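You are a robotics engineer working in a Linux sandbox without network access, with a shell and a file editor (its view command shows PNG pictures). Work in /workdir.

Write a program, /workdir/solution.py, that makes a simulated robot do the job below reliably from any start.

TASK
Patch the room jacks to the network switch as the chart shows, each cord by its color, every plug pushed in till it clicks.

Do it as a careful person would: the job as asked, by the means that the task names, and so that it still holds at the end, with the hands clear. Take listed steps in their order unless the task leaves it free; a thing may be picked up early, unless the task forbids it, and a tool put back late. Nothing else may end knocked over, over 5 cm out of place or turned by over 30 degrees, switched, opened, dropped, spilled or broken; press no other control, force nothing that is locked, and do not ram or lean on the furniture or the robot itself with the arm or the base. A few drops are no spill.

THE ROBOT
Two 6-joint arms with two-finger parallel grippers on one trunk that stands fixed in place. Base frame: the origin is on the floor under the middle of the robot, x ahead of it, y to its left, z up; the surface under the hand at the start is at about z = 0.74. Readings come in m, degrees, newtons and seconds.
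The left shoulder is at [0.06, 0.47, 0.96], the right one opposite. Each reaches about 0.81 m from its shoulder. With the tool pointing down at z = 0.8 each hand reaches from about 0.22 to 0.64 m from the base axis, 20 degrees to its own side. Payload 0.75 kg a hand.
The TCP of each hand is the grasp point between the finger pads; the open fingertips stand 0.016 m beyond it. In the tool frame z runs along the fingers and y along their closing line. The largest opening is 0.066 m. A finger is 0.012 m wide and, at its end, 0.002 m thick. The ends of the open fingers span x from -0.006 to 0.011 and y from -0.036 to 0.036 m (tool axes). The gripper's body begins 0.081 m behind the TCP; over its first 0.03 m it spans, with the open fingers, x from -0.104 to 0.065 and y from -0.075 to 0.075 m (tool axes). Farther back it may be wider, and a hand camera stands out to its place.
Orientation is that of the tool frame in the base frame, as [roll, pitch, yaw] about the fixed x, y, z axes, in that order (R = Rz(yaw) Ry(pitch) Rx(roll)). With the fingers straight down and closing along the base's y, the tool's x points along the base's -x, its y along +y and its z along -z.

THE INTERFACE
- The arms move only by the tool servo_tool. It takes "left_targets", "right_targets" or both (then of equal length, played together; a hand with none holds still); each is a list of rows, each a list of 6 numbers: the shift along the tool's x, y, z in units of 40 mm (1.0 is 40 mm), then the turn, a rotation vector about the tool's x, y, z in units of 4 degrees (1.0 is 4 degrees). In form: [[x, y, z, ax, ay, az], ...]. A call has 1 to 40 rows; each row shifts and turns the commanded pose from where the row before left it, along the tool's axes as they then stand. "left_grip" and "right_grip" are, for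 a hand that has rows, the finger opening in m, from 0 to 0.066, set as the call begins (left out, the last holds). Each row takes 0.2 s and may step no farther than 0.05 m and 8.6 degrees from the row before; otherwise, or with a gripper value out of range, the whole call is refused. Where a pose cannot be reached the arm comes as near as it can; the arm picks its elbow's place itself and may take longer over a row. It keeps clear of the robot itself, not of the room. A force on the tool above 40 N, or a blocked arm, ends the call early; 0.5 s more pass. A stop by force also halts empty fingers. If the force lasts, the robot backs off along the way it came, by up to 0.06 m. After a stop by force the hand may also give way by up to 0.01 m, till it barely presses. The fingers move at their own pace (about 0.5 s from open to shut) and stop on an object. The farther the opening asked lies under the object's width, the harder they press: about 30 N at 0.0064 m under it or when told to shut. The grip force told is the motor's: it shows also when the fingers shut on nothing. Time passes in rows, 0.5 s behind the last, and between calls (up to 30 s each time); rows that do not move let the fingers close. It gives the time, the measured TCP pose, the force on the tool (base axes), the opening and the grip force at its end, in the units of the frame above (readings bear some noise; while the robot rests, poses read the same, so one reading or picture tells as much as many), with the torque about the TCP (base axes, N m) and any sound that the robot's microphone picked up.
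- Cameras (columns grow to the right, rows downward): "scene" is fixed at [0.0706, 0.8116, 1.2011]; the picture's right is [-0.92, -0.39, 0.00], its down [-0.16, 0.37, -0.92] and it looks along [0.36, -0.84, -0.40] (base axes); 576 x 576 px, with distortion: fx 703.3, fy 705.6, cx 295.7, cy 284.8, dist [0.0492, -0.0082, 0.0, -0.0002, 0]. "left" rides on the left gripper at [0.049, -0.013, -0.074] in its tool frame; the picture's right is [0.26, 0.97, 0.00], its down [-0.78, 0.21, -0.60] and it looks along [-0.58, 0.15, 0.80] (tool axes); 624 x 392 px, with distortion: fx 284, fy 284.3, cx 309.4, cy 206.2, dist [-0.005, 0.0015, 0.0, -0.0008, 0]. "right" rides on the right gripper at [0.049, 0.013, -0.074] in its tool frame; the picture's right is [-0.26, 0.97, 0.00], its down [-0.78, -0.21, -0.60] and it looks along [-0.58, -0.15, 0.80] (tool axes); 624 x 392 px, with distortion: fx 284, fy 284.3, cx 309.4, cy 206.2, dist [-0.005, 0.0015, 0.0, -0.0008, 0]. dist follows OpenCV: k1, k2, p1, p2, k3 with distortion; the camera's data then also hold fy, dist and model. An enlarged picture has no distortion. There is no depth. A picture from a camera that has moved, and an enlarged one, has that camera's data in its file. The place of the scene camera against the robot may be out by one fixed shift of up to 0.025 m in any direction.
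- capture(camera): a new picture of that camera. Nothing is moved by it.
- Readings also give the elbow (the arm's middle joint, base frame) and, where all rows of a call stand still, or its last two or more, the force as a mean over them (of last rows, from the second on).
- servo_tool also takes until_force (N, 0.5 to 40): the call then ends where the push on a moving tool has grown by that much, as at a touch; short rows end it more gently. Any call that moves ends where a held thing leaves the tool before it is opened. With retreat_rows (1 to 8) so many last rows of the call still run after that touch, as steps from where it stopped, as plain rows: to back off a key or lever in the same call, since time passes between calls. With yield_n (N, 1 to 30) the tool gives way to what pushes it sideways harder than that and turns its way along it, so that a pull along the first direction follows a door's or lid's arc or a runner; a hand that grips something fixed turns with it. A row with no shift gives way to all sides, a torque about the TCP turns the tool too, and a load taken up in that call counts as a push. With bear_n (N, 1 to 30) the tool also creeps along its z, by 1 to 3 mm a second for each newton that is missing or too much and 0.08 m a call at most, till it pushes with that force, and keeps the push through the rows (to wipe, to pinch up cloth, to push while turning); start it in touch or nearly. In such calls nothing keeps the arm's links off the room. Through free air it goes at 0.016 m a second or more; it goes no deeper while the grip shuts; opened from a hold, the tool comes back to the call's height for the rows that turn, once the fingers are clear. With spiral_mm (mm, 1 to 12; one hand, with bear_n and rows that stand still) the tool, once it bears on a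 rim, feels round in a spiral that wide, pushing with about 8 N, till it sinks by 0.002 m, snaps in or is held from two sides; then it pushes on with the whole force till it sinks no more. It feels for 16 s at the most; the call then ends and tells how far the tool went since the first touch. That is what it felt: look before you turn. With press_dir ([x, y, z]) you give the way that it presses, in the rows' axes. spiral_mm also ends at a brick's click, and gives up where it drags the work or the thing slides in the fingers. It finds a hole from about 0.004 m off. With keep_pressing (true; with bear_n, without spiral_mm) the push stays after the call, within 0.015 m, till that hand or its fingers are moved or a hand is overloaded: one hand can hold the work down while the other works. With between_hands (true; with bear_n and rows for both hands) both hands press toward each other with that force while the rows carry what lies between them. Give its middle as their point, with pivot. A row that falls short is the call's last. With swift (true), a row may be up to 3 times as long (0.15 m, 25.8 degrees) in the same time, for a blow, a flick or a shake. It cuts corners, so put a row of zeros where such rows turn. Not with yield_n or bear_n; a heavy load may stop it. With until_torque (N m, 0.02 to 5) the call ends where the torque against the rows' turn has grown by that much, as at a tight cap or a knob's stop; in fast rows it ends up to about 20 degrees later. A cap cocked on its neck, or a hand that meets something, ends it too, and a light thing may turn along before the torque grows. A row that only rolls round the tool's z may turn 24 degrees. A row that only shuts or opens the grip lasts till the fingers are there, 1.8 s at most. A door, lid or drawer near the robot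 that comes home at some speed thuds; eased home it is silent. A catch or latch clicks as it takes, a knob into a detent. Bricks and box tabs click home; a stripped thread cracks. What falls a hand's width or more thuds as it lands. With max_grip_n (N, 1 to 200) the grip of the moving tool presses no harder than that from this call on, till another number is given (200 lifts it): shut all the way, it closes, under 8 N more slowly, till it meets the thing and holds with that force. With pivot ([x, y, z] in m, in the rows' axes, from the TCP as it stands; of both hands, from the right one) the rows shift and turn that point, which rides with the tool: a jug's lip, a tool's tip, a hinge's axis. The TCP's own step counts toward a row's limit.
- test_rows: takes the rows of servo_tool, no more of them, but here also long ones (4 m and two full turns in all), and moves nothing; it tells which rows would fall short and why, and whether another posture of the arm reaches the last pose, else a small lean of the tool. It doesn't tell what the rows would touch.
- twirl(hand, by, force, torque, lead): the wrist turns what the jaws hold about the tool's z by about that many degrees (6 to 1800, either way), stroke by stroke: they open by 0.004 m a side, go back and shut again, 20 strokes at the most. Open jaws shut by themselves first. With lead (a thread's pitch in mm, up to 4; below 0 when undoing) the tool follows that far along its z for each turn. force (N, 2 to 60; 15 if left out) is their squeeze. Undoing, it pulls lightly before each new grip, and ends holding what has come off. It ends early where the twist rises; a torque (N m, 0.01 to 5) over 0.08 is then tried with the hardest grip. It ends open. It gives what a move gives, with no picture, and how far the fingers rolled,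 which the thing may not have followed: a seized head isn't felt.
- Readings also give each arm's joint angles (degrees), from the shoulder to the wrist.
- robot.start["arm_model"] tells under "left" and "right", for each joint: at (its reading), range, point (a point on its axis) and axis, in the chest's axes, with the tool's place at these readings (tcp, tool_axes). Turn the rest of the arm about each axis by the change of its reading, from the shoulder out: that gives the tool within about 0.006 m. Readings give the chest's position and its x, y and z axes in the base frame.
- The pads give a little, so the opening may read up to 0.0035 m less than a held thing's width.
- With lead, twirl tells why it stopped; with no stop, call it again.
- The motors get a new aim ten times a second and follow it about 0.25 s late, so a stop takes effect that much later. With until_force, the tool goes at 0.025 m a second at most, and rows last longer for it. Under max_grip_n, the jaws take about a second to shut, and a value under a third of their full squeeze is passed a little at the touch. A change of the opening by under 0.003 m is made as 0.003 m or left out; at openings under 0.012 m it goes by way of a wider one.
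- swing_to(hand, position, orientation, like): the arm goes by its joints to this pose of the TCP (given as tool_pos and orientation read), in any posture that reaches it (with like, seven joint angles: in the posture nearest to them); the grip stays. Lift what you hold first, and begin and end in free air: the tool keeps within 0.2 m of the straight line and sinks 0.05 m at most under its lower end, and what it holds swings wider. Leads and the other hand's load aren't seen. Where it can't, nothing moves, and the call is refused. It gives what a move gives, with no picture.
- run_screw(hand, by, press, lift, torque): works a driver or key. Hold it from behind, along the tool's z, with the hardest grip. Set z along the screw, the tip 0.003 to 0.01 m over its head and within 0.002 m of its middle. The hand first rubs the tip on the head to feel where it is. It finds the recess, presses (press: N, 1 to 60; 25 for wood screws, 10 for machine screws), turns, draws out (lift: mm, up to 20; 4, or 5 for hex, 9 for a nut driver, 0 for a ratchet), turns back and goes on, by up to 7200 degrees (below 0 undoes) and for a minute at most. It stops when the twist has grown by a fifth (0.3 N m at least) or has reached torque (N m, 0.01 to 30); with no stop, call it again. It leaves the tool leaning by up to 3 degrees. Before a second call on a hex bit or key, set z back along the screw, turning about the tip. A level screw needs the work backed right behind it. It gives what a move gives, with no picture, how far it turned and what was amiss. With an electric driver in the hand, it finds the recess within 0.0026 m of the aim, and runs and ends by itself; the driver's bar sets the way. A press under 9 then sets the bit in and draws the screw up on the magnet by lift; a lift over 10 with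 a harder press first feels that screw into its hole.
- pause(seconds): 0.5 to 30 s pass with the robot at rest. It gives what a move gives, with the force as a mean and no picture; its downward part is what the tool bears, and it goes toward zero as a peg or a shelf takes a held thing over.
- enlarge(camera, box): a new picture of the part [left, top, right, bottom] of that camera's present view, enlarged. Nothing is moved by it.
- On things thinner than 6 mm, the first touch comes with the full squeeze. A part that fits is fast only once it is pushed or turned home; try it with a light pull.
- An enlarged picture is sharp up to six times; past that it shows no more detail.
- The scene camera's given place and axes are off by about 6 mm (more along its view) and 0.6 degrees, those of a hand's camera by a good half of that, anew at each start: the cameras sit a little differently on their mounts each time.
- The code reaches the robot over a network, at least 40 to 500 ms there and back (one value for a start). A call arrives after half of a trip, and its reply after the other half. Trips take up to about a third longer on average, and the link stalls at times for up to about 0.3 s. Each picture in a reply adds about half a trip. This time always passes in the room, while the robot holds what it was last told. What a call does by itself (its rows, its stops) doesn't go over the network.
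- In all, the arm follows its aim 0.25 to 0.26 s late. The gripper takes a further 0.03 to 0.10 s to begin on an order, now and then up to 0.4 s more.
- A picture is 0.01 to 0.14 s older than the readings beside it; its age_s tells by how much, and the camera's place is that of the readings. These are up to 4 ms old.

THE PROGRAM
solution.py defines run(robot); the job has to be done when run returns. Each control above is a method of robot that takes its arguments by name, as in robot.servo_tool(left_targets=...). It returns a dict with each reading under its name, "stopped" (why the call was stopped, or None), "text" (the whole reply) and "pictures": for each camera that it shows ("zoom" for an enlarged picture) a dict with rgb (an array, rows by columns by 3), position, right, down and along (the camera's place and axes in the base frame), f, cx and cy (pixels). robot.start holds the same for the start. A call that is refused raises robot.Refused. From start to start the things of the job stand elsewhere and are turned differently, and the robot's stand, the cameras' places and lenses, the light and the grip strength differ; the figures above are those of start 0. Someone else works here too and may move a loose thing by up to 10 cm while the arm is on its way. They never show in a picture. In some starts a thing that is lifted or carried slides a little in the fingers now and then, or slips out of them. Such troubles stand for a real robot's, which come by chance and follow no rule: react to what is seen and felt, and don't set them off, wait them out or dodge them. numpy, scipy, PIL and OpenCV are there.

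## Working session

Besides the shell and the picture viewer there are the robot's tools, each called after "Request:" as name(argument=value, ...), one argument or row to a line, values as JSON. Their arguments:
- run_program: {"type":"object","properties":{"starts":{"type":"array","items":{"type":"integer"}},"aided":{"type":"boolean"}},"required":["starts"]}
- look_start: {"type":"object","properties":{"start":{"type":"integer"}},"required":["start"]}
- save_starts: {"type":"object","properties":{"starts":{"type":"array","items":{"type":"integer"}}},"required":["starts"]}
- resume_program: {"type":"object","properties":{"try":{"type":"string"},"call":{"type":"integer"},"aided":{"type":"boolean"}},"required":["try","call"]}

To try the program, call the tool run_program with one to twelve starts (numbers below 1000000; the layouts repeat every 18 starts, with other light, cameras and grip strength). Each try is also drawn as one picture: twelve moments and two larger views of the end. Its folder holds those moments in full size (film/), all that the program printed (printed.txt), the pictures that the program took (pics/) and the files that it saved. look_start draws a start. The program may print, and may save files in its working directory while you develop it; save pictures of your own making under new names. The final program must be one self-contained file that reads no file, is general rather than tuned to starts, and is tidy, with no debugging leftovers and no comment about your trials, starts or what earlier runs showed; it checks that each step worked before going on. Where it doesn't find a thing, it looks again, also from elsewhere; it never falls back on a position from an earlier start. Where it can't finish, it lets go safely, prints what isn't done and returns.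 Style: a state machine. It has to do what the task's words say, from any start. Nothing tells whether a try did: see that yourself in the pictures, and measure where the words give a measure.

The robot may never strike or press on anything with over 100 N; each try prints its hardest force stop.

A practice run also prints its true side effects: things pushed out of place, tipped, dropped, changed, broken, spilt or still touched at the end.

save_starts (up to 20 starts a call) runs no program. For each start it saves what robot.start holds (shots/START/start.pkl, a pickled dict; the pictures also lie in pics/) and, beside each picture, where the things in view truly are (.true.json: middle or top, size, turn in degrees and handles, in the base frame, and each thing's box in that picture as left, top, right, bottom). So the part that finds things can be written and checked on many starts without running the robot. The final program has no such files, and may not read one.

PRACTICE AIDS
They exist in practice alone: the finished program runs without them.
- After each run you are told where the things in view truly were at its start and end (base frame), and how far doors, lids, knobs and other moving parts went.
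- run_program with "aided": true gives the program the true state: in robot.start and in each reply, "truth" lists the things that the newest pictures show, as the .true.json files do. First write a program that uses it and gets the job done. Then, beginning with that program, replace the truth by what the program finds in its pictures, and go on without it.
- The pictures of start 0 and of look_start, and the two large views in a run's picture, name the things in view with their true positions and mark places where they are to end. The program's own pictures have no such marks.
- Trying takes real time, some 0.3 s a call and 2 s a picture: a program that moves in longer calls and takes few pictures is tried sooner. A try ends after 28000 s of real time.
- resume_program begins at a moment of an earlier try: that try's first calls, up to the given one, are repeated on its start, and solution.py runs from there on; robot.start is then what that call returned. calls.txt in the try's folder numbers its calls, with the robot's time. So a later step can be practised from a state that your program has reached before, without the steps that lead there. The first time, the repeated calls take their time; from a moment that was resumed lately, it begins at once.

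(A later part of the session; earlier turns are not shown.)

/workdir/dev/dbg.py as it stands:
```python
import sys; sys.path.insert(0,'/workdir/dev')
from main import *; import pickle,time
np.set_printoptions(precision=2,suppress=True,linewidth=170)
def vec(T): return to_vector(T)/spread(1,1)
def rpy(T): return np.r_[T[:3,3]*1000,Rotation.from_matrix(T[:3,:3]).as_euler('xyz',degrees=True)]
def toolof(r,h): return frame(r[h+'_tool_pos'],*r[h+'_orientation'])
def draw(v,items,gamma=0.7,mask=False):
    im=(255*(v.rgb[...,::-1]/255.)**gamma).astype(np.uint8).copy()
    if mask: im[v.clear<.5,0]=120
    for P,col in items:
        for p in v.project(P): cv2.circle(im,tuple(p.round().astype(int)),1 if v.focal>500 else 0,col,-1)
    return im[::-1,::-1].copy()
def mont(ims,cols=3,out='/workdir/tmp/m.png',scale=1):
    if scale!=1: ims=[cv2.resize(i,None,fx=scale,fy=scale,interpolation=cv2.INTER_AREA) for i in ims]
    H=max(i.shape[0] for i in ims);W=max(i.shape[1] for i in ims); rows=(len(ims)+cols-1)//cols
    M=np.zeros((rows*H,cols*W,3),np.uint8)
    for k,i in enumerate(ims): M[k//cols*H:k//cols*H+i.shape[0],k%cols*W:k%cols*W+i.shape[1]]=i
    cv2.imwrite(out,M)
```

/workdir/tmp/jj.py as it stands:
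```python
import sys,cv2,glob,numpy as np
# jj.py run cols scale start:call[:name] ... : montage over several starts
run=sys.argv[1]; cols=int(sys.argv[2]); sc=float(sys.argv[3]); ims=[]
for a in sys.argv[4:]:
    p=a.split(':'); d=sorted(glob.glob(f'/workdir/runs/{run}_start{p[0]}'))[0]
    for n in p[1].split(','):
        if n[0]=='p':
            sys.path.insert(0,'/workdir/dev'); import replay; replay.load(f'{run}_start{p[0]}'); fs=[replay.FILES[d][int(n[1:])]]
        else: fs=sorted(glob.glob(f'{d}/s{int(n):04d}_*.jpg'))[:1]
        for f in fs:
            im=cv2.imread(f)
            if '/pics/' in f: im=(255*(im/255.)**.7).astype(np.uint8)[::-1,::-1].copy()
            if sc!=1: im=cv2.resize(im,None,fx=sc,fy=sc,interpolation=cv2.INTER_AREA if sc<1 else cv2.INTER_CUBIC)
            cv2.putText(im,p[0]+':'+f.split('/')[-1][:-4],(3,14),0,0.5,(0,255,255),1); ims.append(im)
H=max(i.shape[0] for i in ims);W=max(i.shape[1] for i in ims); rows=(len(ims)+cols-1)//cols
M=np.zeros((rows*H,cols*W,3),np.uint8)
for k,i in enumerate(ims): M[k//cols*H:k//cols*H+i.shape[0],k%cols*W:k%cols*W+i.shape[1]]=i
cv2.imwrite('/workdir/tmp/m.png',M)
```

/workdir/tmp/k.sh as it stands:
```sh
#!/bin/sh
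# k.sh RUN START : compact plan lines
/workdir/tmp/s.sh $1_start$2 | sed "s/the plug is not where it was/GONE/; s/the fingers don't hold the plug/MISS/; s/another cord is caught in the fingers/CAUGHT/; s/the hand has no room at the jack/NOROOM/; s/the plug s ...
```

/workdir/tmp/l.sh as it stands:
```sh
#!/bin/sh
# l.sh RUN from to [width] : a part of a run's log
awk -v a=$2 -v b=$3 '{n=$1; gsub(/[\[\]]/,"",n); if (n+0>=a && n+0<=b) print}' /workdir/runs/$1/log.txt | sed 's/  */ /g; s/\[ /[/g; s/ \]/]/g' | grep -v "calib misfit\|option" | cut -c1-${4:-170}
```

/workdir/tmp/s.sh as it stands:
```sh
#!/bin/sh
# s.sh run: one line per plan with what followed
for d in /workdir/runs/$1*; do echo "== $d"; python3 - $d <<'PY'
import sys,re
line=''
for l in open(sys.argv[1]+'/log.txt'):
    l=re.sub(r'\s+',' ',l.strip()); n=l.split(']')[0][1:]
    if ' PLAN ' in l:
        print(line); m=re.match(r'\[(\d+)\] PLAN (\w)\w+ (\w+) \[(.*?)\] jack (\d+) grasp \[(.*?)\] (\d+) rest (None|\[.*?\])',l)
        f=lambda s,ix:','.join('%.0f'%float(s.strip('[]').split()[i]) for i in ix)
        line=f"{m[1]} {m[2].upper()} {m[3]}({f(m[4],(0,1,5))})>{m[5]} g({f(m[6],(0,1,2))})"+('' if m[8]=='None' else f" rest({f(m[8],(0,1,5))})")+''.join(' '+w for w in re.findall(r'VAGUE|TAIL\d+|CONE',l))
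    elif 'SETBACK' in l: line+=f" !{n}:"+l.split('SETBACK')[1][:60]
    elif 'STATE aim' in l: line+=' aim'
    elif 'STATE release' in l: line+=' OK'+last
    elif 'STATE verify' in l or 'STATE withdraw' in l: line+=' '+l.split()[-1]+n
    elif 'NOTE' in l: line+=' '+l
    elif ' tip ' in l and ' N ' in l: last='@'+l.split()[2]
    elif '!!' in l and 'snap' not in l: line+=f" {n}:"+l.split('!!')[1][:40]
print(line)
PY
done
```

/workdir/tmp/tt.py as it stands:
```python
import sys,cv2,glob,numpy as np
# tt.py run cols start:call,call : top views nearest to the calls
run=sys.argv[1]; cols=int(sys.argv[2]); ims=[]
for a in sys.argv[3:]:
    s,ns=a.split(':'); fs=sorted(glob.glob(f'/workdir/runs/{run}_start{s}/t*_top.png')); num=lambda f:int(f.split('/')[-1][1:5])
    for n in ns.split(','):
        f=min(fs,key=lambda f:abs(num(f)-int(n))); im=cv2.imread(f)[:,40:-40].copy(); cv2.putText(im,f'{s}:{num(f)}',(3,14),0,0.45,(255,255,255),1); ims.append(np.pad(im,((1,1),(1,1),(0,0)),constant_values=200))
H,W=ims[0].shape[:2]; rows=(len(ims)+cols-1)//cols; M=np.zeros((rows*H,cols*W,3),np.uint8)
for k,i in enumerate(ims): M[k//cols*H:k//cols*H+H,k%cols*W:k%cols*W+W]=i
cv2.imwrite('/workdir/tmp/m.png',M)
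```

```bash
cd /workdir; ls runs/031_start52 runs/031_start52/film; python3 - <<'EOF'
import cv2,glob,numpy as np
ims=[]
for s in (52,60,61):
    f=sorted(glob.glob(f'runs/031_start{s}/film/*.png'))[-1]; im=cv2.imread(f); print(im.shape); ims.append(im)
cv2.imwrite('tmp/m.png',np.hstack(ims))
EOF
tmp/k.sh 031 52 | cut -c1-1700;  tmp/k.sh 031 61 | cut -c1-2600
```

```text
runs/031_start52:
calls.txt
film
film.png
log.pkl
log.txt
pics
printed.txt
s0026_labels.jpg
s0027_labels.jpg
s0029_chart.jpg
s0031_chart.jpg
s0033_scan.jpg
s0034_plug.jpg
s0035_plug.jpg
s0036_plug.jpg
s0038_scan.jpg
s0039_plug.jpg
s0040_plug.jpg
s0041_plug.jpg
s0042_plug.jpg
s0044_scan.jpg
s0045_plug.jpg
s0048_sight.jpg
s0049_way.jpg
s0051_sight.jpg
s0053_sight.jpg
s0055_sight.jpg
s0063_scan.jpg
s0065_scan.jpg
s0066_plug.jpg
s0068_scan.jpg
s0070_sight.jpg
s0071_way.jpg
s0073_sight.jpg
s0075_sight.jpg
s0077_sight.jpg
s0088_scan.jpg
s0089_plug.jpg
s0090_plug.jpg
s0092_scan.jpg
s0094_scan.jpg
s0096_sight.jpg
s0097_way.jpg
s0099_sight.jpg
s0101_sight.jpg
s0103_sight.jpg
s0108_held.jpg
s0110_held.jpg
s0111_jack.jpg
s0113_held.jpg
s0114_jack.jpg
s0124_scan.jpg
s0125_plug.jpg
s0126_plug.jpg
s0128_scan.jpg
s0130_scan.jpg
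s0131_plug.jpg
s0133_sight.jpg
s0134_way.jpg
s0136_sight.jpg
s0138_sight.jpg
s0140_sight.jpg
s0151_scan.jpg
s0152_plug.jpg
s0154_scan.jpg
s0155_plug.jpg
s0156_plug.jpg
s0157_plug.jpg
s0159_scan.jpg
s0162_sight.jpg
s0163_way.jpg
s0165_sight.jpg
s0167_sight.jpg
s0169_sight.jpg
s0173_held.jpg
s0175_held.jpg
s0176_jack.jpg
s0178_held.jpg
s0179_jack.jpg
s0190_scan.jpg
s0192_scan.jpg
s0194_scan.jpg
s0196_sight.jpg
s0197_way.jpg
s0199_sight.jpg
s0201_sight.jpg
s0203_sight.jpg
s0208_held.jpg
s0210_held.jpg
s0211_jack.jpg
s0213_held.jpg
s0214_jack.jpg
s0225_scan.jpg
s0227_scan.jpg
s0228_plug.jpg
s0230_scan.jpg
s0232_sight.jpg
s0233_way.jpg
s0235_sight.jpg
s0237_sight.jpg
s0239_sight.jpg
s0250_scan.jpg
s0252_scan.jpg
s0253_plug.jpg
s0254_plug.jpg
s0256_scan.jpg
s0259_sight.jpg
s0260_way.jpg
s0262_sight.jpg
s0264_sight.jpg
s0266_sight.jpg
s0270_held.jpg
s0272_held.jpg
s0273_jack.jpg
s0275_held.jpg
s0276_jack.jpg
s0287_scan.jpg
s0289_scan.jpg
s0291_scan.jpg
s0294_sight.jpg
s0295_way.jpg
s0297_sight.jpg
s0299_sight.jpg
s0301_sight.jpg
s0306_held.jpg
s0309_held.jpg
s0310_jack.jpg
s0312_held.jpg
s0313_jack.jpg
s0323_scan.jpg
s0324_plug.jpg
s0326_scan.jpg
s0327_plug.jpg
s0329_scan.jpg
s0330_plug.jpg
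s0333_sight.jpg
s0335_cord.jpg
s0336_way.jpg
s0338_cord.jpg
s0340_cord.jpg
s0342_cord.jpg
s0353_scan.jpg
s0354_plug.jpg
s0356_scan.jpg
s0357_plug.jpg
s0358_plug.jpg
s0360_scan.jpg
s0362_sight.jpg
s0363_way.jpg
s0365_sight.jpg
s0367_sight.jpg
s0369_sight.jpg
s0374_held.jpg
s0376_held.jpg
s0377_jack.jpg
s0379_held.jpg
s0380_jack.jpg
s0391_scan.jpg
s0392_plug.jpg
s0393_plug.jpg
s0395_scan.jpg
s0396_plug.jpg
s0397_plug.jpg
s0399_scan.jpg
s0400_plug.jpg
s0403_scan.jpg
s0404_plug.jpg
s0406_scan.jpg
s0407_plug.jpg
s0409_scan.jpg
s0410_plug.jpg
s0411_plug.jpg
s0413_sight.jpg
s0414_way.jpg
s0416_sight.jpg
s0418_sight.jpg
s0420_sight.jpg
s0431_scan.jpg
s0432_plug.jpg
s0434_scan.jpg
s0435_plug.jpg
s0436_plug.jpg
s0438_scan.jpg
s0439_plug.jpg
s0440_plug.jpg
s0443_scan.jpg
s0444_plug.jpg
s0446_scan.jpg
s0447_plug.jpg
s0448_plug.jpg
s0450_scan.jpg
s0451_plug.jpg
s0452_plug.jpg
s0454_sight.jpg
s0455_way.jpg
s0457_sight.jpg
s0459_sight.jpg
s0461_sight.jpg
s0465_held.jpg
s0467_held.jpg
s0468_jack.jpg
s0470_held.jpg
s0471_jack.jpg
s0482_scan.jpg
s0483_plug.jpg
s0485_scan.jpg
s0486_plug.jpg
s0488_scan.jpg
s0489_plug.jpg
s0492_scan.jpg
s0493_plug.jpg
s0495_scan.jpg
s0496_plug.jpg
s0498_scan.jpg
s0499_plug.jpg
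s0500_plug.jpg
s0502_scan.jpg
s0503_plug.jpg
s0505_scan.jpg
s0506_plug.jpg
s0508_scan.jpg
s0509_plug.jpg
s0512_scan.jpg
s0513_plug.jpg
s0515_scan.jpg
s0517_scan.jpg
s0518_plug.jpg
s0521_cord.jpg
s0522_way.jpg
s0524_cord.jpg
s0526_cord.jpg
s0528_cord.jpg
s0536_scan.jpg
s0537_plug.jpg
s0539_scan.jpg
s0540_plug.jpg
s0542_scan.jpg
s0543_plug.jpg
s0546_scan.jpg
s0547_plug.jpg
s0549_scan.jpg
s0550_plug.jpg
s0552_scan.jpg
s0553_plug.jpg
s0555_cord.jpg
s0556_way.jpg
s0558_cord.jpg
s0560_cord.jpg
s0562_cord.jpg
s0571_scan.jpg
s0572_plug.jpg
s0574_scan.jpg
s0575_plug.jpg
s0576_plug.jpg
s0577_plug.jpg
s0579_scan.jpg
s0580_plug.jpg
s0581_plug.jpg
s0582_plug.jpg
s0585_scan.jpg
s0586_plug.jpg
s0588_scan.jpg
s0589_plug.jpg
s0590_plug.jpg
s0592_scan.jpg
s0593_plug.jpg
s0594_plug.jpg
s0595_plug.jpg
s0597_scan.jpg
s0598_plug.jpg
s0600_scan.jpg
s0601_plug.jpg
s0602_plug.jpg
s0604_scan.jpg
s0605_plug.jpg
s0606_plug.jpg
s0607_plug.jpg
s0610_scan.jpg
s0611_plug.jpg
s0613_scan.jpg
s0614_plug.jpg
s0615_plug.jpg
s0616_plug.jpg
s0618_scan.jpg
s0619_plug.jpg
s0620_plug.jpg
s0621_plug.jpg
s0624_cord.jpg
s0625_way.jpg
s0627_cord.jpg
s0629_cord.jpg
s0631_cord.jpg
s0639_scan.jpg
s0640_plug.jpg
s0642_scan.jpg
s0643_plug.jpg
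s0644_plug.jpg
s0646_scan.jpg
s0647_plug.jpg
s0648_plug.jpg
s0649_plug.jpg
s0652_scan.jpg
s0653_plug.jpg
s0655_scan.jpg
s0656_plug.jpg
s0657_plug.jpg
s0658_plug.jpg
s0660_scan.jpg
s0661_plug.jpg
s0662_plug.jpg
s0663_plug.jpg
s0665_cord.jpg
s0666_way.jpg
s0668_cord.jpg
s0670_cord.jpg
s0672_cord.jpg
s0683_scan.jpg
s0684_plug.jpg
s0686_scan.jpg
s0687_plug.jpg
s0689_scan.jpg
s0690_plug.jpg
s0691_plug.jpg
s0694_scan.jpg
s0695_plug.jpg
s0697_scan.jpg
s0698_plug.jpg
s0699_plug.jpg
s0701_scan.jpg
s0702_plug.jpg
s0704_scan.jpg
s0705_plug.jpg
s0707_scan.jpg
s0708_plug.jpg
s0709_plug.jpg
s0711_scan.jpg
s0712_plug.jpg
s0713_plug.jpg
s0716_scan.jpg
s0717_plug.jpg
s0719_scan.jpg
s0720_plug.jpg
s0722_scan.jpg
s0723_plug.jpg
s0724_plug.jpg
s0727_cord.jpg
s0728_way.jpg
s0730_cord.jpg
s0732_cord.jpg
s0734_cord.jpg
s0742_scan.jpg
s0743_plug.jpg
s0745_scan.jpg
s0746_plug.jpg
s0747_plug.jpg
s0749_scan.jpg
s0750_plug.jpg
s0753_scan.jpg
s0754_plug.jpg
s0756_scan.jpg
s0757_plug.jpg
s0759_scan.jpg
s0760_plug.jpg
s0761_plug.jpg
s0763_scan.jpg
s0764_plug.jpg
s0766_scan.jpg
s0767_plug.jpg
s0769_scan.jpg
s0770_plug.jpg
s0771_plug.jpg
s0774_scan.jpg
s0775_plug.jpg
s0777_scan.jpg
s0778_plug.jpg
s0780_scan.jpg
s0781_plug.jpg
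s0783_scan.jpg
s0784_plug.jpg
s0786_scan.jpg
s0787_plug.jpg
s0788_plug.jpg
s0790_scan.jpg
s0791_plug.jpg
s0792_plug.jpg
s0795_scan.jpg
s0796_plug.jpg
s0798_scan.jpg
s0799_plug.jpg
s0801_scan.jpg
s0802_plug.jpg
s0803_plug.jpg
s0805_cord.jpg
s0806_way.jpg
s0808_cord.jpg
s0810_cord.jpg
s0812_cord.jpg
s0821_scan.jpg
s0822_plug.jpg
s0824_scan.jpg
s0825_plug.jpg
s0827_scan.jpg
s0828_plug.jpg
s0829_plug.jpg
s0830_plug.jpg
s0833_scan.jpg
s0834_plug.jpg
s0836_scan.jpg
s0837_plug.jpg
s0838_plug.jpg
s0840_scan.jpg
s0841_plug.jpg
s0842_plug.jpg
s0844_scan.jpg
s0845_plug.jpg
s0847_scan.jpg
s0848_plug.jpg
s0849_plug.jpg
s0851_scan.jpg
s0852_plug.jpg
s0853_plug.jpg
s0856_scan.jpg
s0857_plug.jpg
s0859_scan.jpg
s0860_plug.jpg
s0861_plug.jpg
s0863_scan.jpg
s0864_plug.jpg
s0865_plug.jpg
s0866_plug.jpg
s0867_plug.jpg
s0869_cord.jpg
s0870_way.jpg
s0872_cord.jpg
s0874_cord.jpg
s0876_cord.jpg
s0884_scan.jpg
s0885_plug.jpg
s0887_scan.jpg
s0888_plug.jpg
s0889_plug.jpg
s0891_scan.jpg
s0892_plug.jpg
s0893_plug.jpg
s0896_scan.jpg
s0897_plug.jpg
s0899_scan.jpg
s0900_plug.jpg
s0901_plug.jpg
s0903_scan.jpg
s0904_plug.jpg
s0905_plug.jpg
s0906_plug.jpg
s0908_scan.jpg
s0909_plug.jpg
s0911_scan.jpg
s0912_plug.jpg
s0913_plug.jpg
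s0915_scan.jpg
s0916_plug.jpg
s0917_plug.jpg
s0920_scan.jpg
s0921_plug.jpg
s0923_scan.jpg
s0924_plug.jpg
s0925_plug.jpg
s0927_scan.jpg
s0928_plug.jpg
s0929_plug.jpg
s0930_plug.jpg
s0931_plug.jpg
s0933_scan.jpg
s0934_plug.jpg
s0936_scan.jpg
s0937_plug.jpg
s0938_plug.jpg
s0940_scan.jpg
s0941_plug.jpg
s0942_plug.jpg
s0943_plug.jpg
s0946_scan.jpg
s0947_plug.jpg
s0949_scan.jpg
s0950_plug.jpg
s0951_plug.jpg
s0953_scan.jpg
s0954_plug.jpg
s0955_plug.jpg
s0957_scan.jpg
s0958_plug.jpg
s0960_scan.jpg
s0961_plug.jpg
s0962_plug.jpg
s0964_scan.jpg
s0965_plug.jpg
s0966_plug.jpg
s0969_scan.jpg
s0970_plug.jpg
s0972_scan.jpg
s0973_plug.jpg
s0974_plug.jpg
s0976_scan.jpg
s0977_plug.jpg
s0978_plug.jpg
s0979_plug.jpg
s0982_cord.jpg
s0983_way.jpg
s0985_cord.jpg
s0987_cord.jpg
s0989_cord.jpg
s0997_scan.jpg
s0998_plug.jpg
s1000_scan.jpg
s1001_plug.jpg
s1003_scan.jpg
s1004_plug.jpg
s1007_scan.jpg
s1008_plug.jpg
s1010_scan.jpg
s1011_plug.jpg
s1013_scan.jpg
s1014_plug.jpg
s1016_scan.jpg
s1017_plug.jpg
s1019_scan.jpg
s1020_plug.jpg
s1022_scan.jpg
s1023_plug.jpg
s1024_plug.jpg
s1027_scan.jpg
s1028_plug.jpg
s1030_scan.jpg
s1031_plug.jpg
s1032_plug.jpg
s1034_scan.jpg
s1035_plug.jpg
s1037_scan.jpg
s1038_plug.jpg
s1040_scan.jpg
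s1041_plug.jpg
s1042_plug.jpg
s1044_scan.jpg
s1045_plug.jpg
s1048_scan.jpg
s1049_plug.jpg
s1051_scan.jpg
s1052_plug.jpg
s1054_scan.jpg
s1055_plug.jpg
s1056_plug.jpg
s1057_plug.jpg
s1060_cord.jpg
s1061_way.jpg
s1063_cord.jpg
s1065_cord.jpg
s1067_cord.jpg
s1075_scan.jpg
s1076_plug.jpg
s1078_scan.jpg
s1079_plug.jpg
s1081_scan.jpg
s1082_plug.jpg
s1085_scan.jpg
s1086_plug.jpg
s1088_scan.jpg
s1089_plug.jpg
s1091_scan.jpg
s1092_plug.jpg
s1093_plug.jpg
s1095_scan.jpg
s1096_plug.jpg
s1098_scan.jpg
s1099_plug.jpg
s1101_scan.jpg
s1102_plug.jpg
s1103_plug.jpg
s1106_scan.jpg
s1107_plug.jpg
s1109_scan.jpg
s1110_plug.jpg
s1112_scan.jpg
s1113_plug.jpg
s1115_scan.jpg
s1117_scan.jpg
s1119_scan.jpg
s1121_scan.jpg
s1123_scan.jpg
s1125_scan.jpg
s1127_scan.jpg
s1129_scan.jpg
s1131_scan.jpg
s1133_scan.jpg
s1135_scan.jpg
s1137_scan.jpg
s1139_scan.jpg
s1141_scan.jpg
s1143_scan.jpg
s1145_scan.jpg
s1147_scan.jpg
s1149_scan.jpg
s1151_scan.jpg
s1153_scan.jpg
s1155_scan.jpg
s1157_scan.jpg
s1159_scan.jpg
s1161_scan.jpg
s1163_scan.jpg
s1165_scan.jpg
s1167_scan.jpg
s1169_scan.jpg
s1171_scan.jpg
s1173_scan.jpg
s1175_scan.jpg
s1177_scan.jpg
s1179_scan.jpg
s1181_scan.jpg
s1183_scan.jpg
s1185_scan.jpg
s1187_scan.jpg
s1189_scan.jpg
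s1191_scan.jpg
s1193_scan.jpg
s1195_scan.jpg
s1197_scan.jpg
s1199_scan.jpg
s1201_scan.jpg
s1203_scan.jpg
s1205_scan.jpg
s1207_scan.jpg
s1209_scan.jpg
s1211_scan.jpg
s1213_scan.jpg
s1215_scan.jpg
s1217_scan.jpg
s1219_scan.jpg
s1221_scan.jpg
s1223_scan.jpg
s1225_scan.jpg
s1227_scan.jpg
s1229_scan.jpg
s1231_scan.jpg
s1233_scan.jpg
s1235_scan.jpg
s1237_scan.jpg
s1239_scan.jpg
s1241_scan.jpg
s1243_scan.jpg
s1245_scan.jpg
s1247_scan.jpg
s1249_scan.jpg
s1251_scan.jpg
s1253_scan.jpg
s1255_scan.jpg
s1257_scan.jpg
s1259_scan.jpg
s1261_scan.jpg
s1263_scan.jpg
s1265_scan.jpg
s1267_scan.jpg
s1269_scan.jpg
s1271_scan.jpg
s1273_scan.jpg
s1275_scan.jpg
s1277_scan.jpg
s1279_scan.jpg
s1281_scan.jpg
solution.py
t0045_top.png
t0068_top.png
t0094_top.png
t0131_top.png
t0159_top.png
t0194_top.png
t0230_top.png
t0256_top.png
t0291_top.png
t0330_top.png
t0360_top.png
t0411_top.png
t0452_top.png
t0500_top.png
t0518_top.png
t0553_top.png
t0595_top.png
t0621_top.png
t0663_top.png
t0702_top.png
t0724_top.png
t0761_top.png
t0781_top.png
t0803_top.png
t0842_top.png
t0867_top.png
t0906_top.png
t0931_top.png
t0955_top.png
t0979_top.png
t1014_top.png
t1035_top.png
t1057_top.png
t1093_top.png
t1113_top.png
t1119_top.png
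t1125_top.png
t1131_top.png
t1137_top.png
t1143_top.png
t1149_top.png
t1155_top.png
t1161_top.png
t1167_top.png
t1173_top.png
t1179_top.png
t1185_top.png
t1191_top.png
t1197_top.png
t1203_top.png
t1209_top.png
t1215_top.png
t1221_top.png
t1227_top.png
t1233_top.png
t1239_top.png
t1245_top.png
t1251_top.png
t1257_top.png
t1263_top.png
t1269_top.png
t1275_top.png
t1281_top.png

runs/031_start52/film:
00_0s.png
01_54s.png
02_120s.png
03_202s.png
04_327s.png
05_521s.png
06_806s.png
07_998s.png
08_1231s.png
09_1519s.png
10_1977s.png
11_2384s.png
(400, 640, 3)
(400, 640, 3)
(400, 640, 3)
== /workdir/runs/031_start52||45 L r(-32,93,-82)>1 g(22,-18,0) !58: take MISS|68 L r(-31,93,-82)>1 g(24,0,0) (-115,120,-82) CONE|94 L r(-78,99,-82)>1 g(0,-25,0) OK@12|131 L r(-110,40,-96)>8 g(0,-32,0) (-145,-100,-96)|159 R r(-144,-92,-93)>8 g(0,-25,0) OK@16|194 R g(-96,-6,110)>7 g(-8,-25,0) OK@16|230 R g(-141,-25,124)>3 g(0,-18,0) (-130,120,99)|256 L g(-120,118,91)>3 g(0,-25,0) OK@16|291 R b(-151,-139,73)>6 g(0,-38,0) OK@12|330 L y(-163,87,-92)>5 g(0,-38,0)|333 L y(-163,89,-92)>5 g(0,-13,0) (-130,100,-92) TAIL53|360 L y(-132,100,-92)>5 g(0,-32,0) 378: THUD OK@16|411 R b(-256,-33,121)>0 g(13,-18,0) (-175,100,96)|452 L b(-161,104,82)>0 g(0,-25,0) OK@16 !500: choose NONE|518 R y(-274,58,-175)>10 g(0,0,-1) (-205,-80,-175) VAGUE TAIL48 !531: take MISS|553 L y(-273,54,-165)>10 g(-9,-23,-23) (-190,-100,-90) VAGUE TAIL48 !566: lift MISS !595: choose NONE|621 R y(-273,62,-179)>10 g(0,0,180) (-205,-80,-179) VAGUE TAIL48 633: REACH !634: take MISS|663 L y(-274,62,-179)>10 g(16,0,180) (-205,-80,-179) VAGUE TAIL48 !702: choose NONE|724 R y(-266,-3,-164)>10 g(0,0,177) (-175,-120,-89) VAGUE TAIL48 !737: take MISS !761: choose NONE !781: choose NONE|803 L y(-268,0,-169)>10 g(0,-25,0) (-160,-120,-94) VAGUE TAIL48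 !816: lift MISS !842: choose NONE|867 L y(-266,11,-171)>10 g(6,-24,15) (-160,-120,-96) VAGUE TAIL48 !879: take MISS !906: choose NONE !931: choose NONE !955: choose NONE|979 R y(-266,10,-170)>10 g(0,-20,180) (-130,-140,-95) VAGUE TAIL48 !992: take MISS !1014: choose NONE !1035: choose NONE|1057 R y(-266,11,-170)>10 g(-16,0,180) (-130,-140,-95) VAGUE TAIL48 !1070: take MISS !1093: choose NONE !1113: choose NONE !1119: choose NONE !1125: choose NONE !1131: choose NONE !1137: choose
== /workdir/runs/031_start61||50 R g(-52,-179,67)>7 g(0,-18,0) (-100,-120,67)|86 L g(-80,-154,51)>7 g(0,-18,0) OK@12|121 L r(-45,85,-121)>1 g(13,18,180) (-115,200,-121)|147 L r(-85,109,-121)>1 g(8,-18,0) !161: carry NOROOM|177 L r(-147,43,-126)>1 g(0,-18,0) OK@16|240 L g(-113,0,97)>3 g(0,-25,0) OK@16|307 L y(-38,-23,-89)>5 g(15,0,0) (-130,40,-89) CONE|347 L y(-99,-25,-126)>5 g(0,-25,0)|350 L r(-18,136,-14)>8 g(8,-18,0)|352 L r(2,145,1)>8 g(0,-32,0)|354 L y(-103,-24,-132)>5 g(16,-32,0) OK@12|393 L b(-130,6,96)>6 g(0,-25,0) OK@12|433 L y(-148,-3,-84)>10 g(0,-32,0)|435 L y(-148,-3,-100)>10 g(0,-33,-26) (-160,-80,-100) TAIL42 447: FSTOP |464 L y(-152,-57,-84)>10 g(0,0,-66) (-145,-120,-84) TAIL74 !477: take MISS|491 L b(-156,51,77)>0 g(8,-18,0) OK@12|529 L y(-168,-61,-104)>10 g(0,0,-56) (-145,-80,-104) TAIL79 !542: take MISS|555 L y(-155,-54,-89)>10 g(0,0,-30) (-130,-100,-89) TAIL60|583 L y(-93,-74,-47)>10 g(0,0,-80) (-115,-180,-47) TAIL75|609 L y(-104,-157,-52)>10 g(25,0,0) (-115,-180,-2) CONE|635 L y(-130,-182,-56)>10 g(0,0,-43) (-115,-240,-56) TAIL47|661 R y(-122,-179,-57)>10 g(0,0,133) (-115,-240,-57) TAIL47|695 L y(-93,-226,-59)>10 g(0,12,-8) (-130,-240,-59) TAIL49 !707: take MISS|719 R y(-106,-218,-56)>10 g(25,0,0) (-160,-220,-106) CONE|753 R y(-140,-196,-68)>10 g(0,0,145) (-130,-240,-68) TAIL47|787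 L y(-126,-211,-64)>10 g(0,0,-39) (-115,-260,-64) TAIL46|813 L y(-115,-201,-59)>10 g(0,0,-51) (-130,-240,-59) TAIL46|839 R y(-126,-198,-62)>10 g(0,0,125) (-130,-240,-62) TAIL64 !842: peek GONE|857 R y(-127,-202,-63)>10 g(12,16,-37) (-130,-240,-63) TAIL47 870: FSTOP |891 L y(-133,-197,-72)>10 g(0,0,0) (-115,-240,-47) CONE|916 L y(-79,-194,-54)>10 g(0,0,-15) (-115,-240,-54) TAIL48 !928: take MISS|940 R y(-85,-189,-51)>10 g(0,-21,-16) (-115,-240,-51) TAIL36 !952: take ONTOP|969 L y(-71,-178,-46)>10 g(25,0,0) (-130,-240,-46) CONE|995 L y(-122,-179,-63)>10 g(0,-10,-51) (-130,-240,-63) TAIL37|1021 R y(-108,-184,-64)>10 g(0,0,0) (-130,-240,-64) CONE|1054 R y(-127,-200,-75)>10 g(16,-25,0) OK@12 !1096: choose NONE !1102: choose NONE !1108: choose NONE !1114: choose NONE !1120: choose NONE !1126: choose NONE !1132: choose NONE !1138: choose NONE !1144: choose NONE !1150: choose NONE !1156: choose NONE !1162: choose NONE !1168: choose NONE !1174: choose NONE !1180: choose NONE !1186: choose NONE !1192: choose NONE !1198: choose NONE !1204: choose NONE !1210: choose NONE !1216: choose NONE !1222: choose NONE !1228: choose NONE !1234: choose NONE !1240: choose NONE !1246: choose NONE !1252: choose NONE !1258: choose NONE !1264: choose NONE !1270: choose NONE !1276: choose
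```

View /workdir/tmp/m.png

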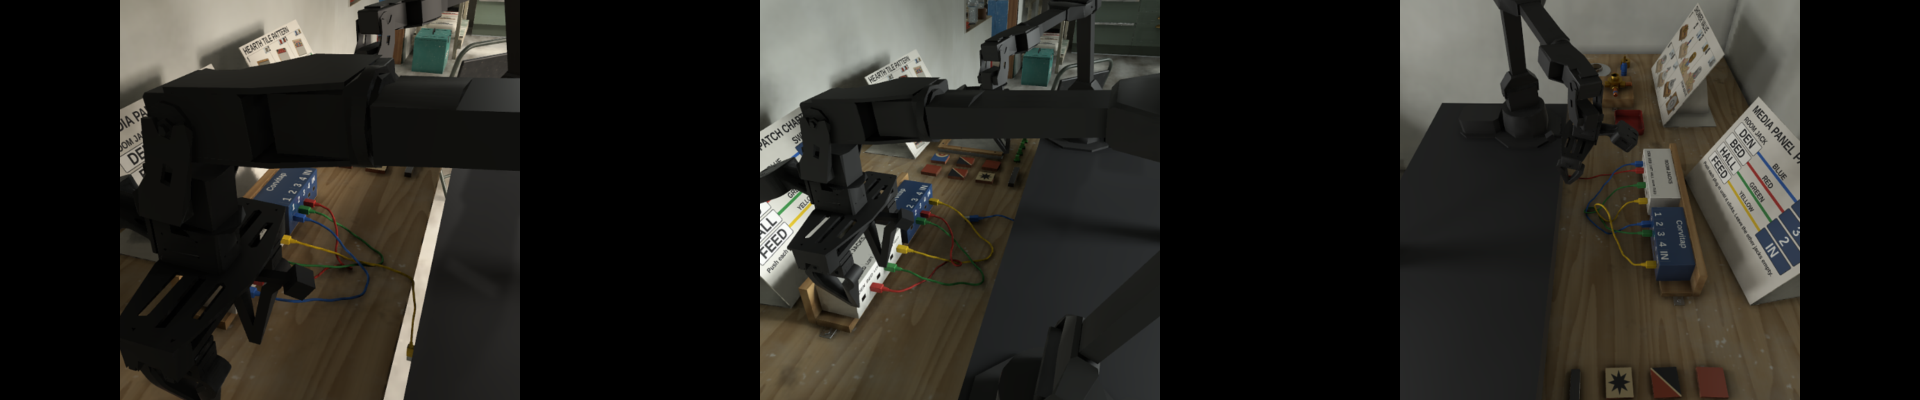

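```bash
cd /workdir; python3 tmp/tt.py 031 4 61:121,147,177,240,307,347,393,433,464,583,635,1054 50:338,380,430,480,539,588,753,929; tmp/k.sh 031 50 | cut -c1-1400
```

```text
== /workdir/runs/031_start50||49 L r(-67,60,-74)>1 g(0,-18,0) !64: carry NOROOM|90 L r(-99,16,-44)>1 g(0,-24,0) (-115,80,-94) TAIL41|94 R g(-27,-63,74)>7 g(-22,-18,0) !107: take MISS|132 L g(-23,-55,75)>7 g(-32,0,0) (-85,-20,50) CONE|159 R g(-60,-41,41)>7 g(0,-25,0) OK@12|196 L g(-69,10,65)>3 g(0,-18,0) OK@12|232 R b(-163,-84,86)>6 g(8,-25,0) OK@12|282 L y(-163,-13,-103)>5 g(0,-25,0) OK@16|338 L r(-105,38,-83)>1 g(0,0,0) (-145,100,-83) CONE|388 L r(-139,109,-78)>1 g(0,0,0) (-115,140,-78) VAGUE TAIL73|437 L r(-97,135,-74)>1 g(-8,-25,0) OK@16|493 L r(-39,65,-56)>8 g(16,0,0) (-115,-80,-56) TAIL49|537 R r(-145,-77,-100)>8 g(0,-18,0)|539 L r(-146,-79,-98)>8 g(0,0,0) (-145,-120,-74) CONE|583 L r(-9,135,-34)>8 g(25,0,0) (-130,-120,-34) CONE|586 L r(-17,146,1)>8 g(25,0,0) (-85,0,1) CONE|588 R y(-210,-74,-97)>10 g(-15,0,0) (-130,-160,-97) CONE|629 R y(-100,-155,-71)>10 g(0,-25,0) !640: take ONTOP|666 R y(-95,-152,-68)>10 g(0,-38,0) OK@12|713 L r(-149,-86,-107)>8 g(0,-18,0) (-115,-100,-82)|715 R r(-149,-85,-105)>8 g(0,-9,15) (-115,-100,-80) TAIL48|753 R r(-120,-89,-92)>8 g(0,0,0) (-115,-120,-42) CONE|790 L r(-114,-86,-87)>8 g(26,-34,0) (-115,-120,-62)|827 R r(-130,-95,-92)>8 g(0,-25,0) !839: take MISS|860 L r(-130,-95,-92)>8 g(16,1,3) (-100,-100,-92) TAIL49|898 L r(-101,-88,-85)>8 g(0,-15,12) (-115,-120,-60) TAIL43 !910: take ONTOP|929 R r(-101,-88,-85)>8 g(0,0,180) (-115,-120,-60) CONE|
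```

View /workdir/tmp/m.png

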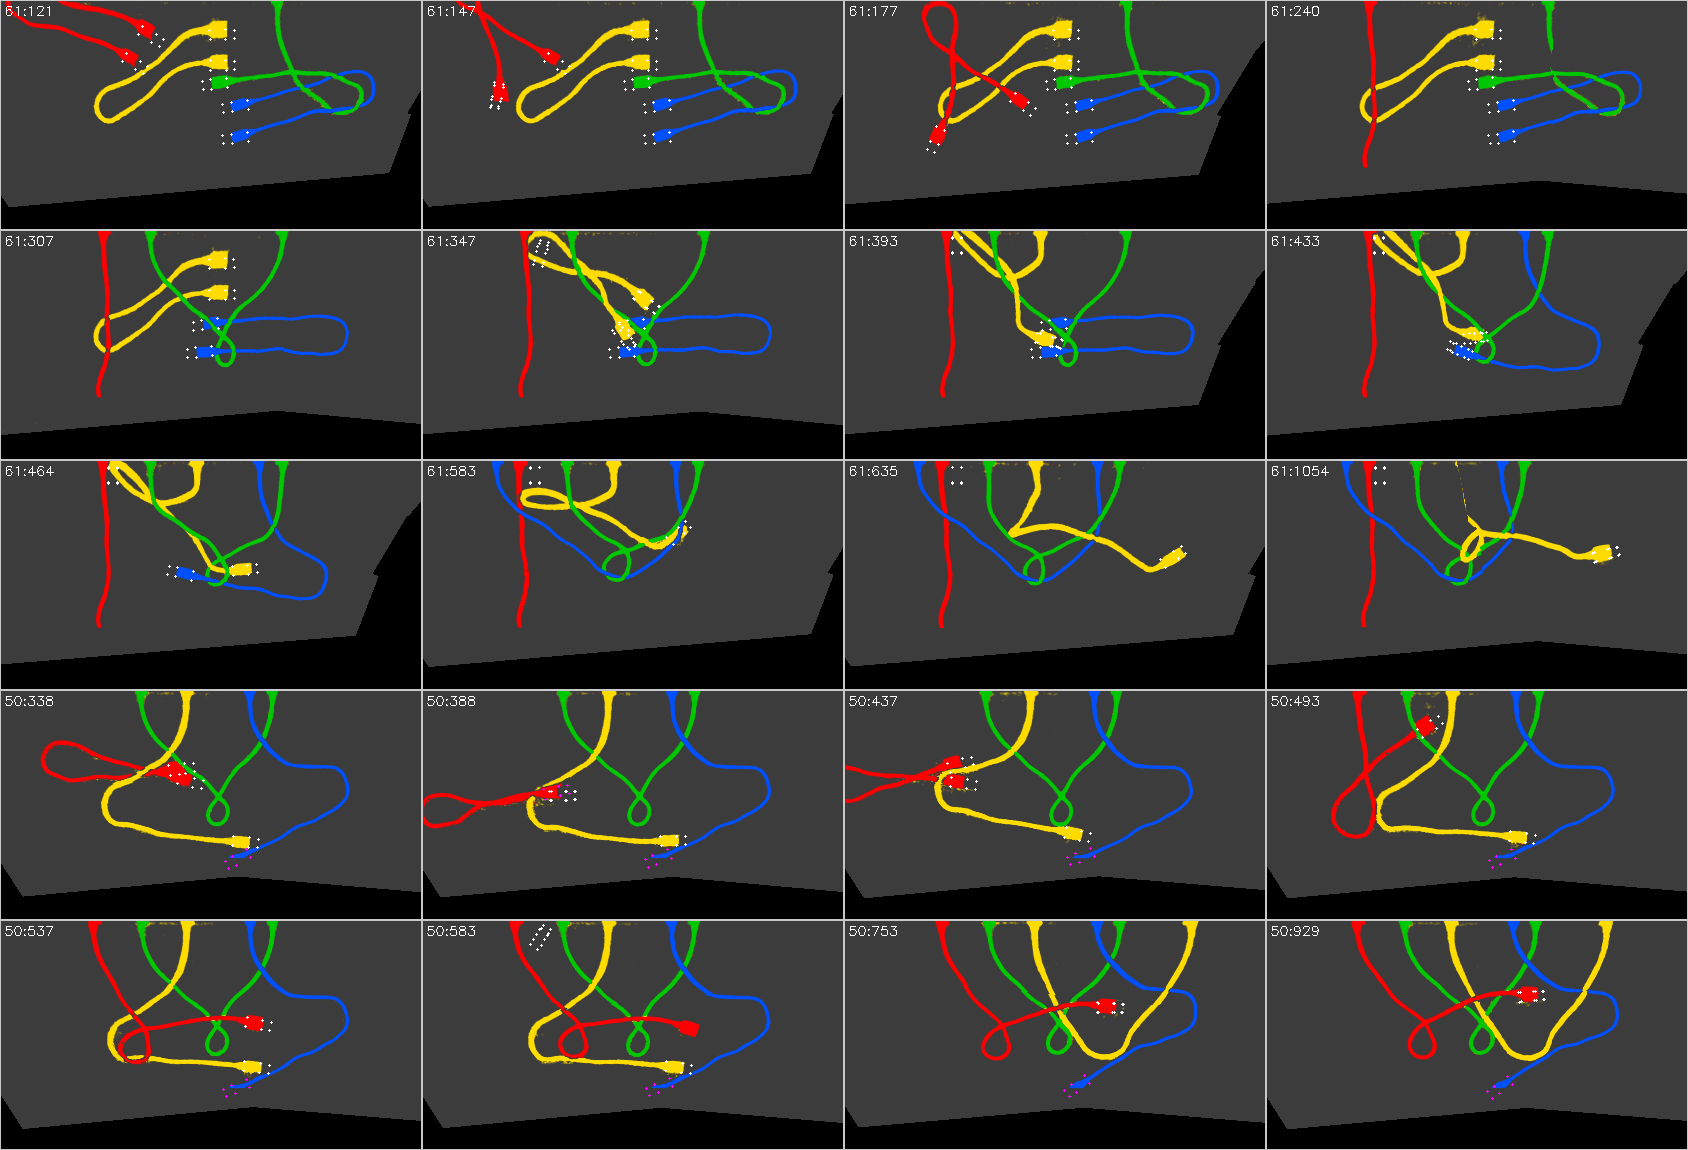

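```bash
cd /workdir; ls dev; cat dev/replay.py | head -60; tmp/l.sh 031_start50 49 64 150; tmp/l.sh 031_start54 153 167 150; python3 tmp/jj.py 031 3 0.8 50:51,54,56,58,63 54:162
```

```text
__pycache__
b1.py
base.py
corp.py
dbg.py
e1.py
e10.py
e11.py
e12.py
e2.py
e3.py
e4.py
e5.py
e6.py
e7.py
e8.py
e9.py
geo.py
header.py
job.py
kin.py
lib3.py
main.py
plugfit0.py
reach.py
replay.py
import sys; sys.path.insert(0,'/workdir/dev')
from dbg import *
import main, glob, json, os
FILES={}
def load(run):
    d=sorted(glob.glob(f'/workdir/runs/{run}*'))[0]; L=pickle.load(open(d+'/log.pkl','rb'))
    fs=sorted(glob.glob(d+'/pics/*.png'),key=lambda f:int(os.path.basename(f).split('_')[0])); fs=[f for f in fs if not os.path.basename(f).startswith('000')]
    es=[e for e in L if e[1] in('capture','enlarge')]
    assert len(fs)==len(es),(len(fs),len(es))
    FILES[d]={e[0]:f for e,f in zip(es,fs)}
    return d,L
def pic(d,e,cam=None):
    n,_,_,r=e; cam=cam or list(r['pictures'])[0]; p=dict(r['pictures'][cam]); p['rgb']=cv2.imread(FILES[d][n] if n else f'{d}/pics/000_{cam}.png')[...,::-1].copy(); return p
def call(L,n): return next(e for e in L if e[0]==n and e[1]!='keep')
class Fake:
    def __init__(s,d,L):
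        s.start=dict(L[0][3]); s.start['pictures']={c:pic(d,L[0],c) for c in ('left','right')}
[49] plug yellow [-208. 1.1 -42.4 0.9 1.1 -100.5] 0.96 0.91
[49] STATE choose
[49] PLAN left red [-67.1 59.6 -43.6 0. 0. -74.4] jack 1 grasp [-0. -18. 0.] 22 rest None 4.0 
[49] STATE peek
[50] travel right miss [1. 0.5 2.7] lag [0.28 0.2 -0.69 -0.23 0.58 0.22] [-0. -0. -0.]
[51] travel left miss [1.8 -0.1 1.2] lag [0.13 0.05 -0.33 0.1 0.15 0.18] [5. -5. 0.]
[52] sight plug [-1.6 3.3 1.6 2.4 -0.5 0.8] 0.9 1.0 0.16409177752816215
[53] way in [0. 0. 0. 42.] 0.0 plain 0.0 False
[53] STATE approach
[54] travel left miss [0.4 0.5 0.4] lag [0.1 -0.09 0.08 -0.11 -0.04 0.06] [1. -1. -1.]
[55] sight plug [1.1 -0.2 -1.7 -4.1 -0. -0.3] 0.86 0.97 0.08595330555011152
[56] travel left miss [-1.7 -0.6 -1.4] lag [-0.22 0.17 -0.01 0.07 0.02 -0.28] [4. -4. -2.]
[57] sight plug [-2.7 0. 1.1 8.5 12.6 4.] 0.68 0.99 0.002678088493742209
[58] travel left miss [1.1 0.2 2.] lag [0.05 -0.31 0.13 0.25 -0.12 0.07] [4. -6. -1.]
[59] sight plug [-0.2 0.1 0.4 0.7 3.3 0.3] 0.61 0.99 0.0009344370827075287
[59] STATE take
[60] travel left miss [-1.2 -1.4 -1.6] lag [-0.16 0.39 -0.4 -0.19 0.29 -0.07] [4. -7. -1.]
[60] landed [-1.2 -1.4 -1.6] [4.4 -7.3 -1.4]
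[61] pressed [-1. 0.6 -2.6] [8.56 -11.88 -5.74]
[62] closed 0.0128 [-0.8 0.8 -2.3] [4.93 -7.58 -1.21]
[62] STATE lift
[63] travel left miss [0.1 0.4 -3.2] lag [0.08 0.51 -0.22 -0.09 0.12 -0.07] [1. -2. -0.]
[63] STATE carry
[64] covered [0. 0. 0. 0. 0.]
[64] held [2.7 0.1 2.5 1.1 -15.5 -0.4] 0.84 0.2400595361954042
[64] SETBACK carry the hand has no room at the jack
[64] STATE recover
[64] STATE lay_back
[153] plug blue [-194. -55.6 -42.5 -1.3 3.7 110.6] 0.94 0.91
[153] STATE choose
[153] PLAN left red [-59.4 88.5 -43.6 0. 0. -53.4] jack 1 grasp [-0. -18. 0.] 22 rest None 3.6 
[153] STATE peek
[154] travel left miss [0.5 -0.5 -1.3] lag [-0.03 0.27 -0.13 0.02 -0.09 -0.08] [-5. 2. -3.]
[155] sight plug [-1.5 0.2 2.6 -1.3 -1.4 0.3] 0.9 0.96 0.045228775916785306
[156] way in [0. 0. 0. 42.] 0.0 plain 0.0 False
[156] STATE approach
[157] travel left miss [-0.1 2.3 -0.1] lag [0.36 -0.09 0.11 -0.18 0.29 0.5] [-4. 3. -1.]
[158] sight plug [-1.8 -0. -0.4 0.5 0.2 0.1] 0.84 0.97 0.013084319438842515
[159] travel left miss [1.3 -0.4 1.1] lag [-0.05 -0.1 -0.1 0.52 -0.16 -0.52] [1. -1. 1.]
[160] sight plug [0.4 0.1 -3.1 2. 11.1 1.8] 0.73 0.97 0.0019974019321897917
[161] travel left miss [0.3 -2.1 -0.8] lag [-0.17 0.28 -0.35 -0.16 0.07 0.02] [3. -3. -1.]
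[162] sight plug [-0. 0. -0.1 1.5 2.2 0.9] 0.73 0.96 0.0020206097317354383
[162] STATE take
[163] travel left miss [-0.6 1.5 -0.] lag [0.1 -0.17 0.36 0.08 -0.21 0.33] [3. -2. -1.]
[163] landed [-0.6 1.5 -0.] [3.3 -2.3 -0.9]
[164] pressed [-0.7 1.6 -0.5] [-7.55 6.07 4.33]
[165] closed 0.013 [-0.7 1.3 -0.6] [-7.73 6.58 4.28]
[165] STATE lift
[166] travel left miss [0.7 1.5 -1.] lag [0.24 0.14 0.01 -0.04 -0.05 0.29] [-1. 2. -4.]
[166] STATE carry
[167] covered [0. 0. 0. 0. 0.]
[167] held [2.8 -0.1 1.2 -0.2 -14.2 -1.3] 0.81 0.12620294960952458
[167] SETBACK carry the hand has no room at the jack
[167] STATE recover
[167] STATE lay_back
```

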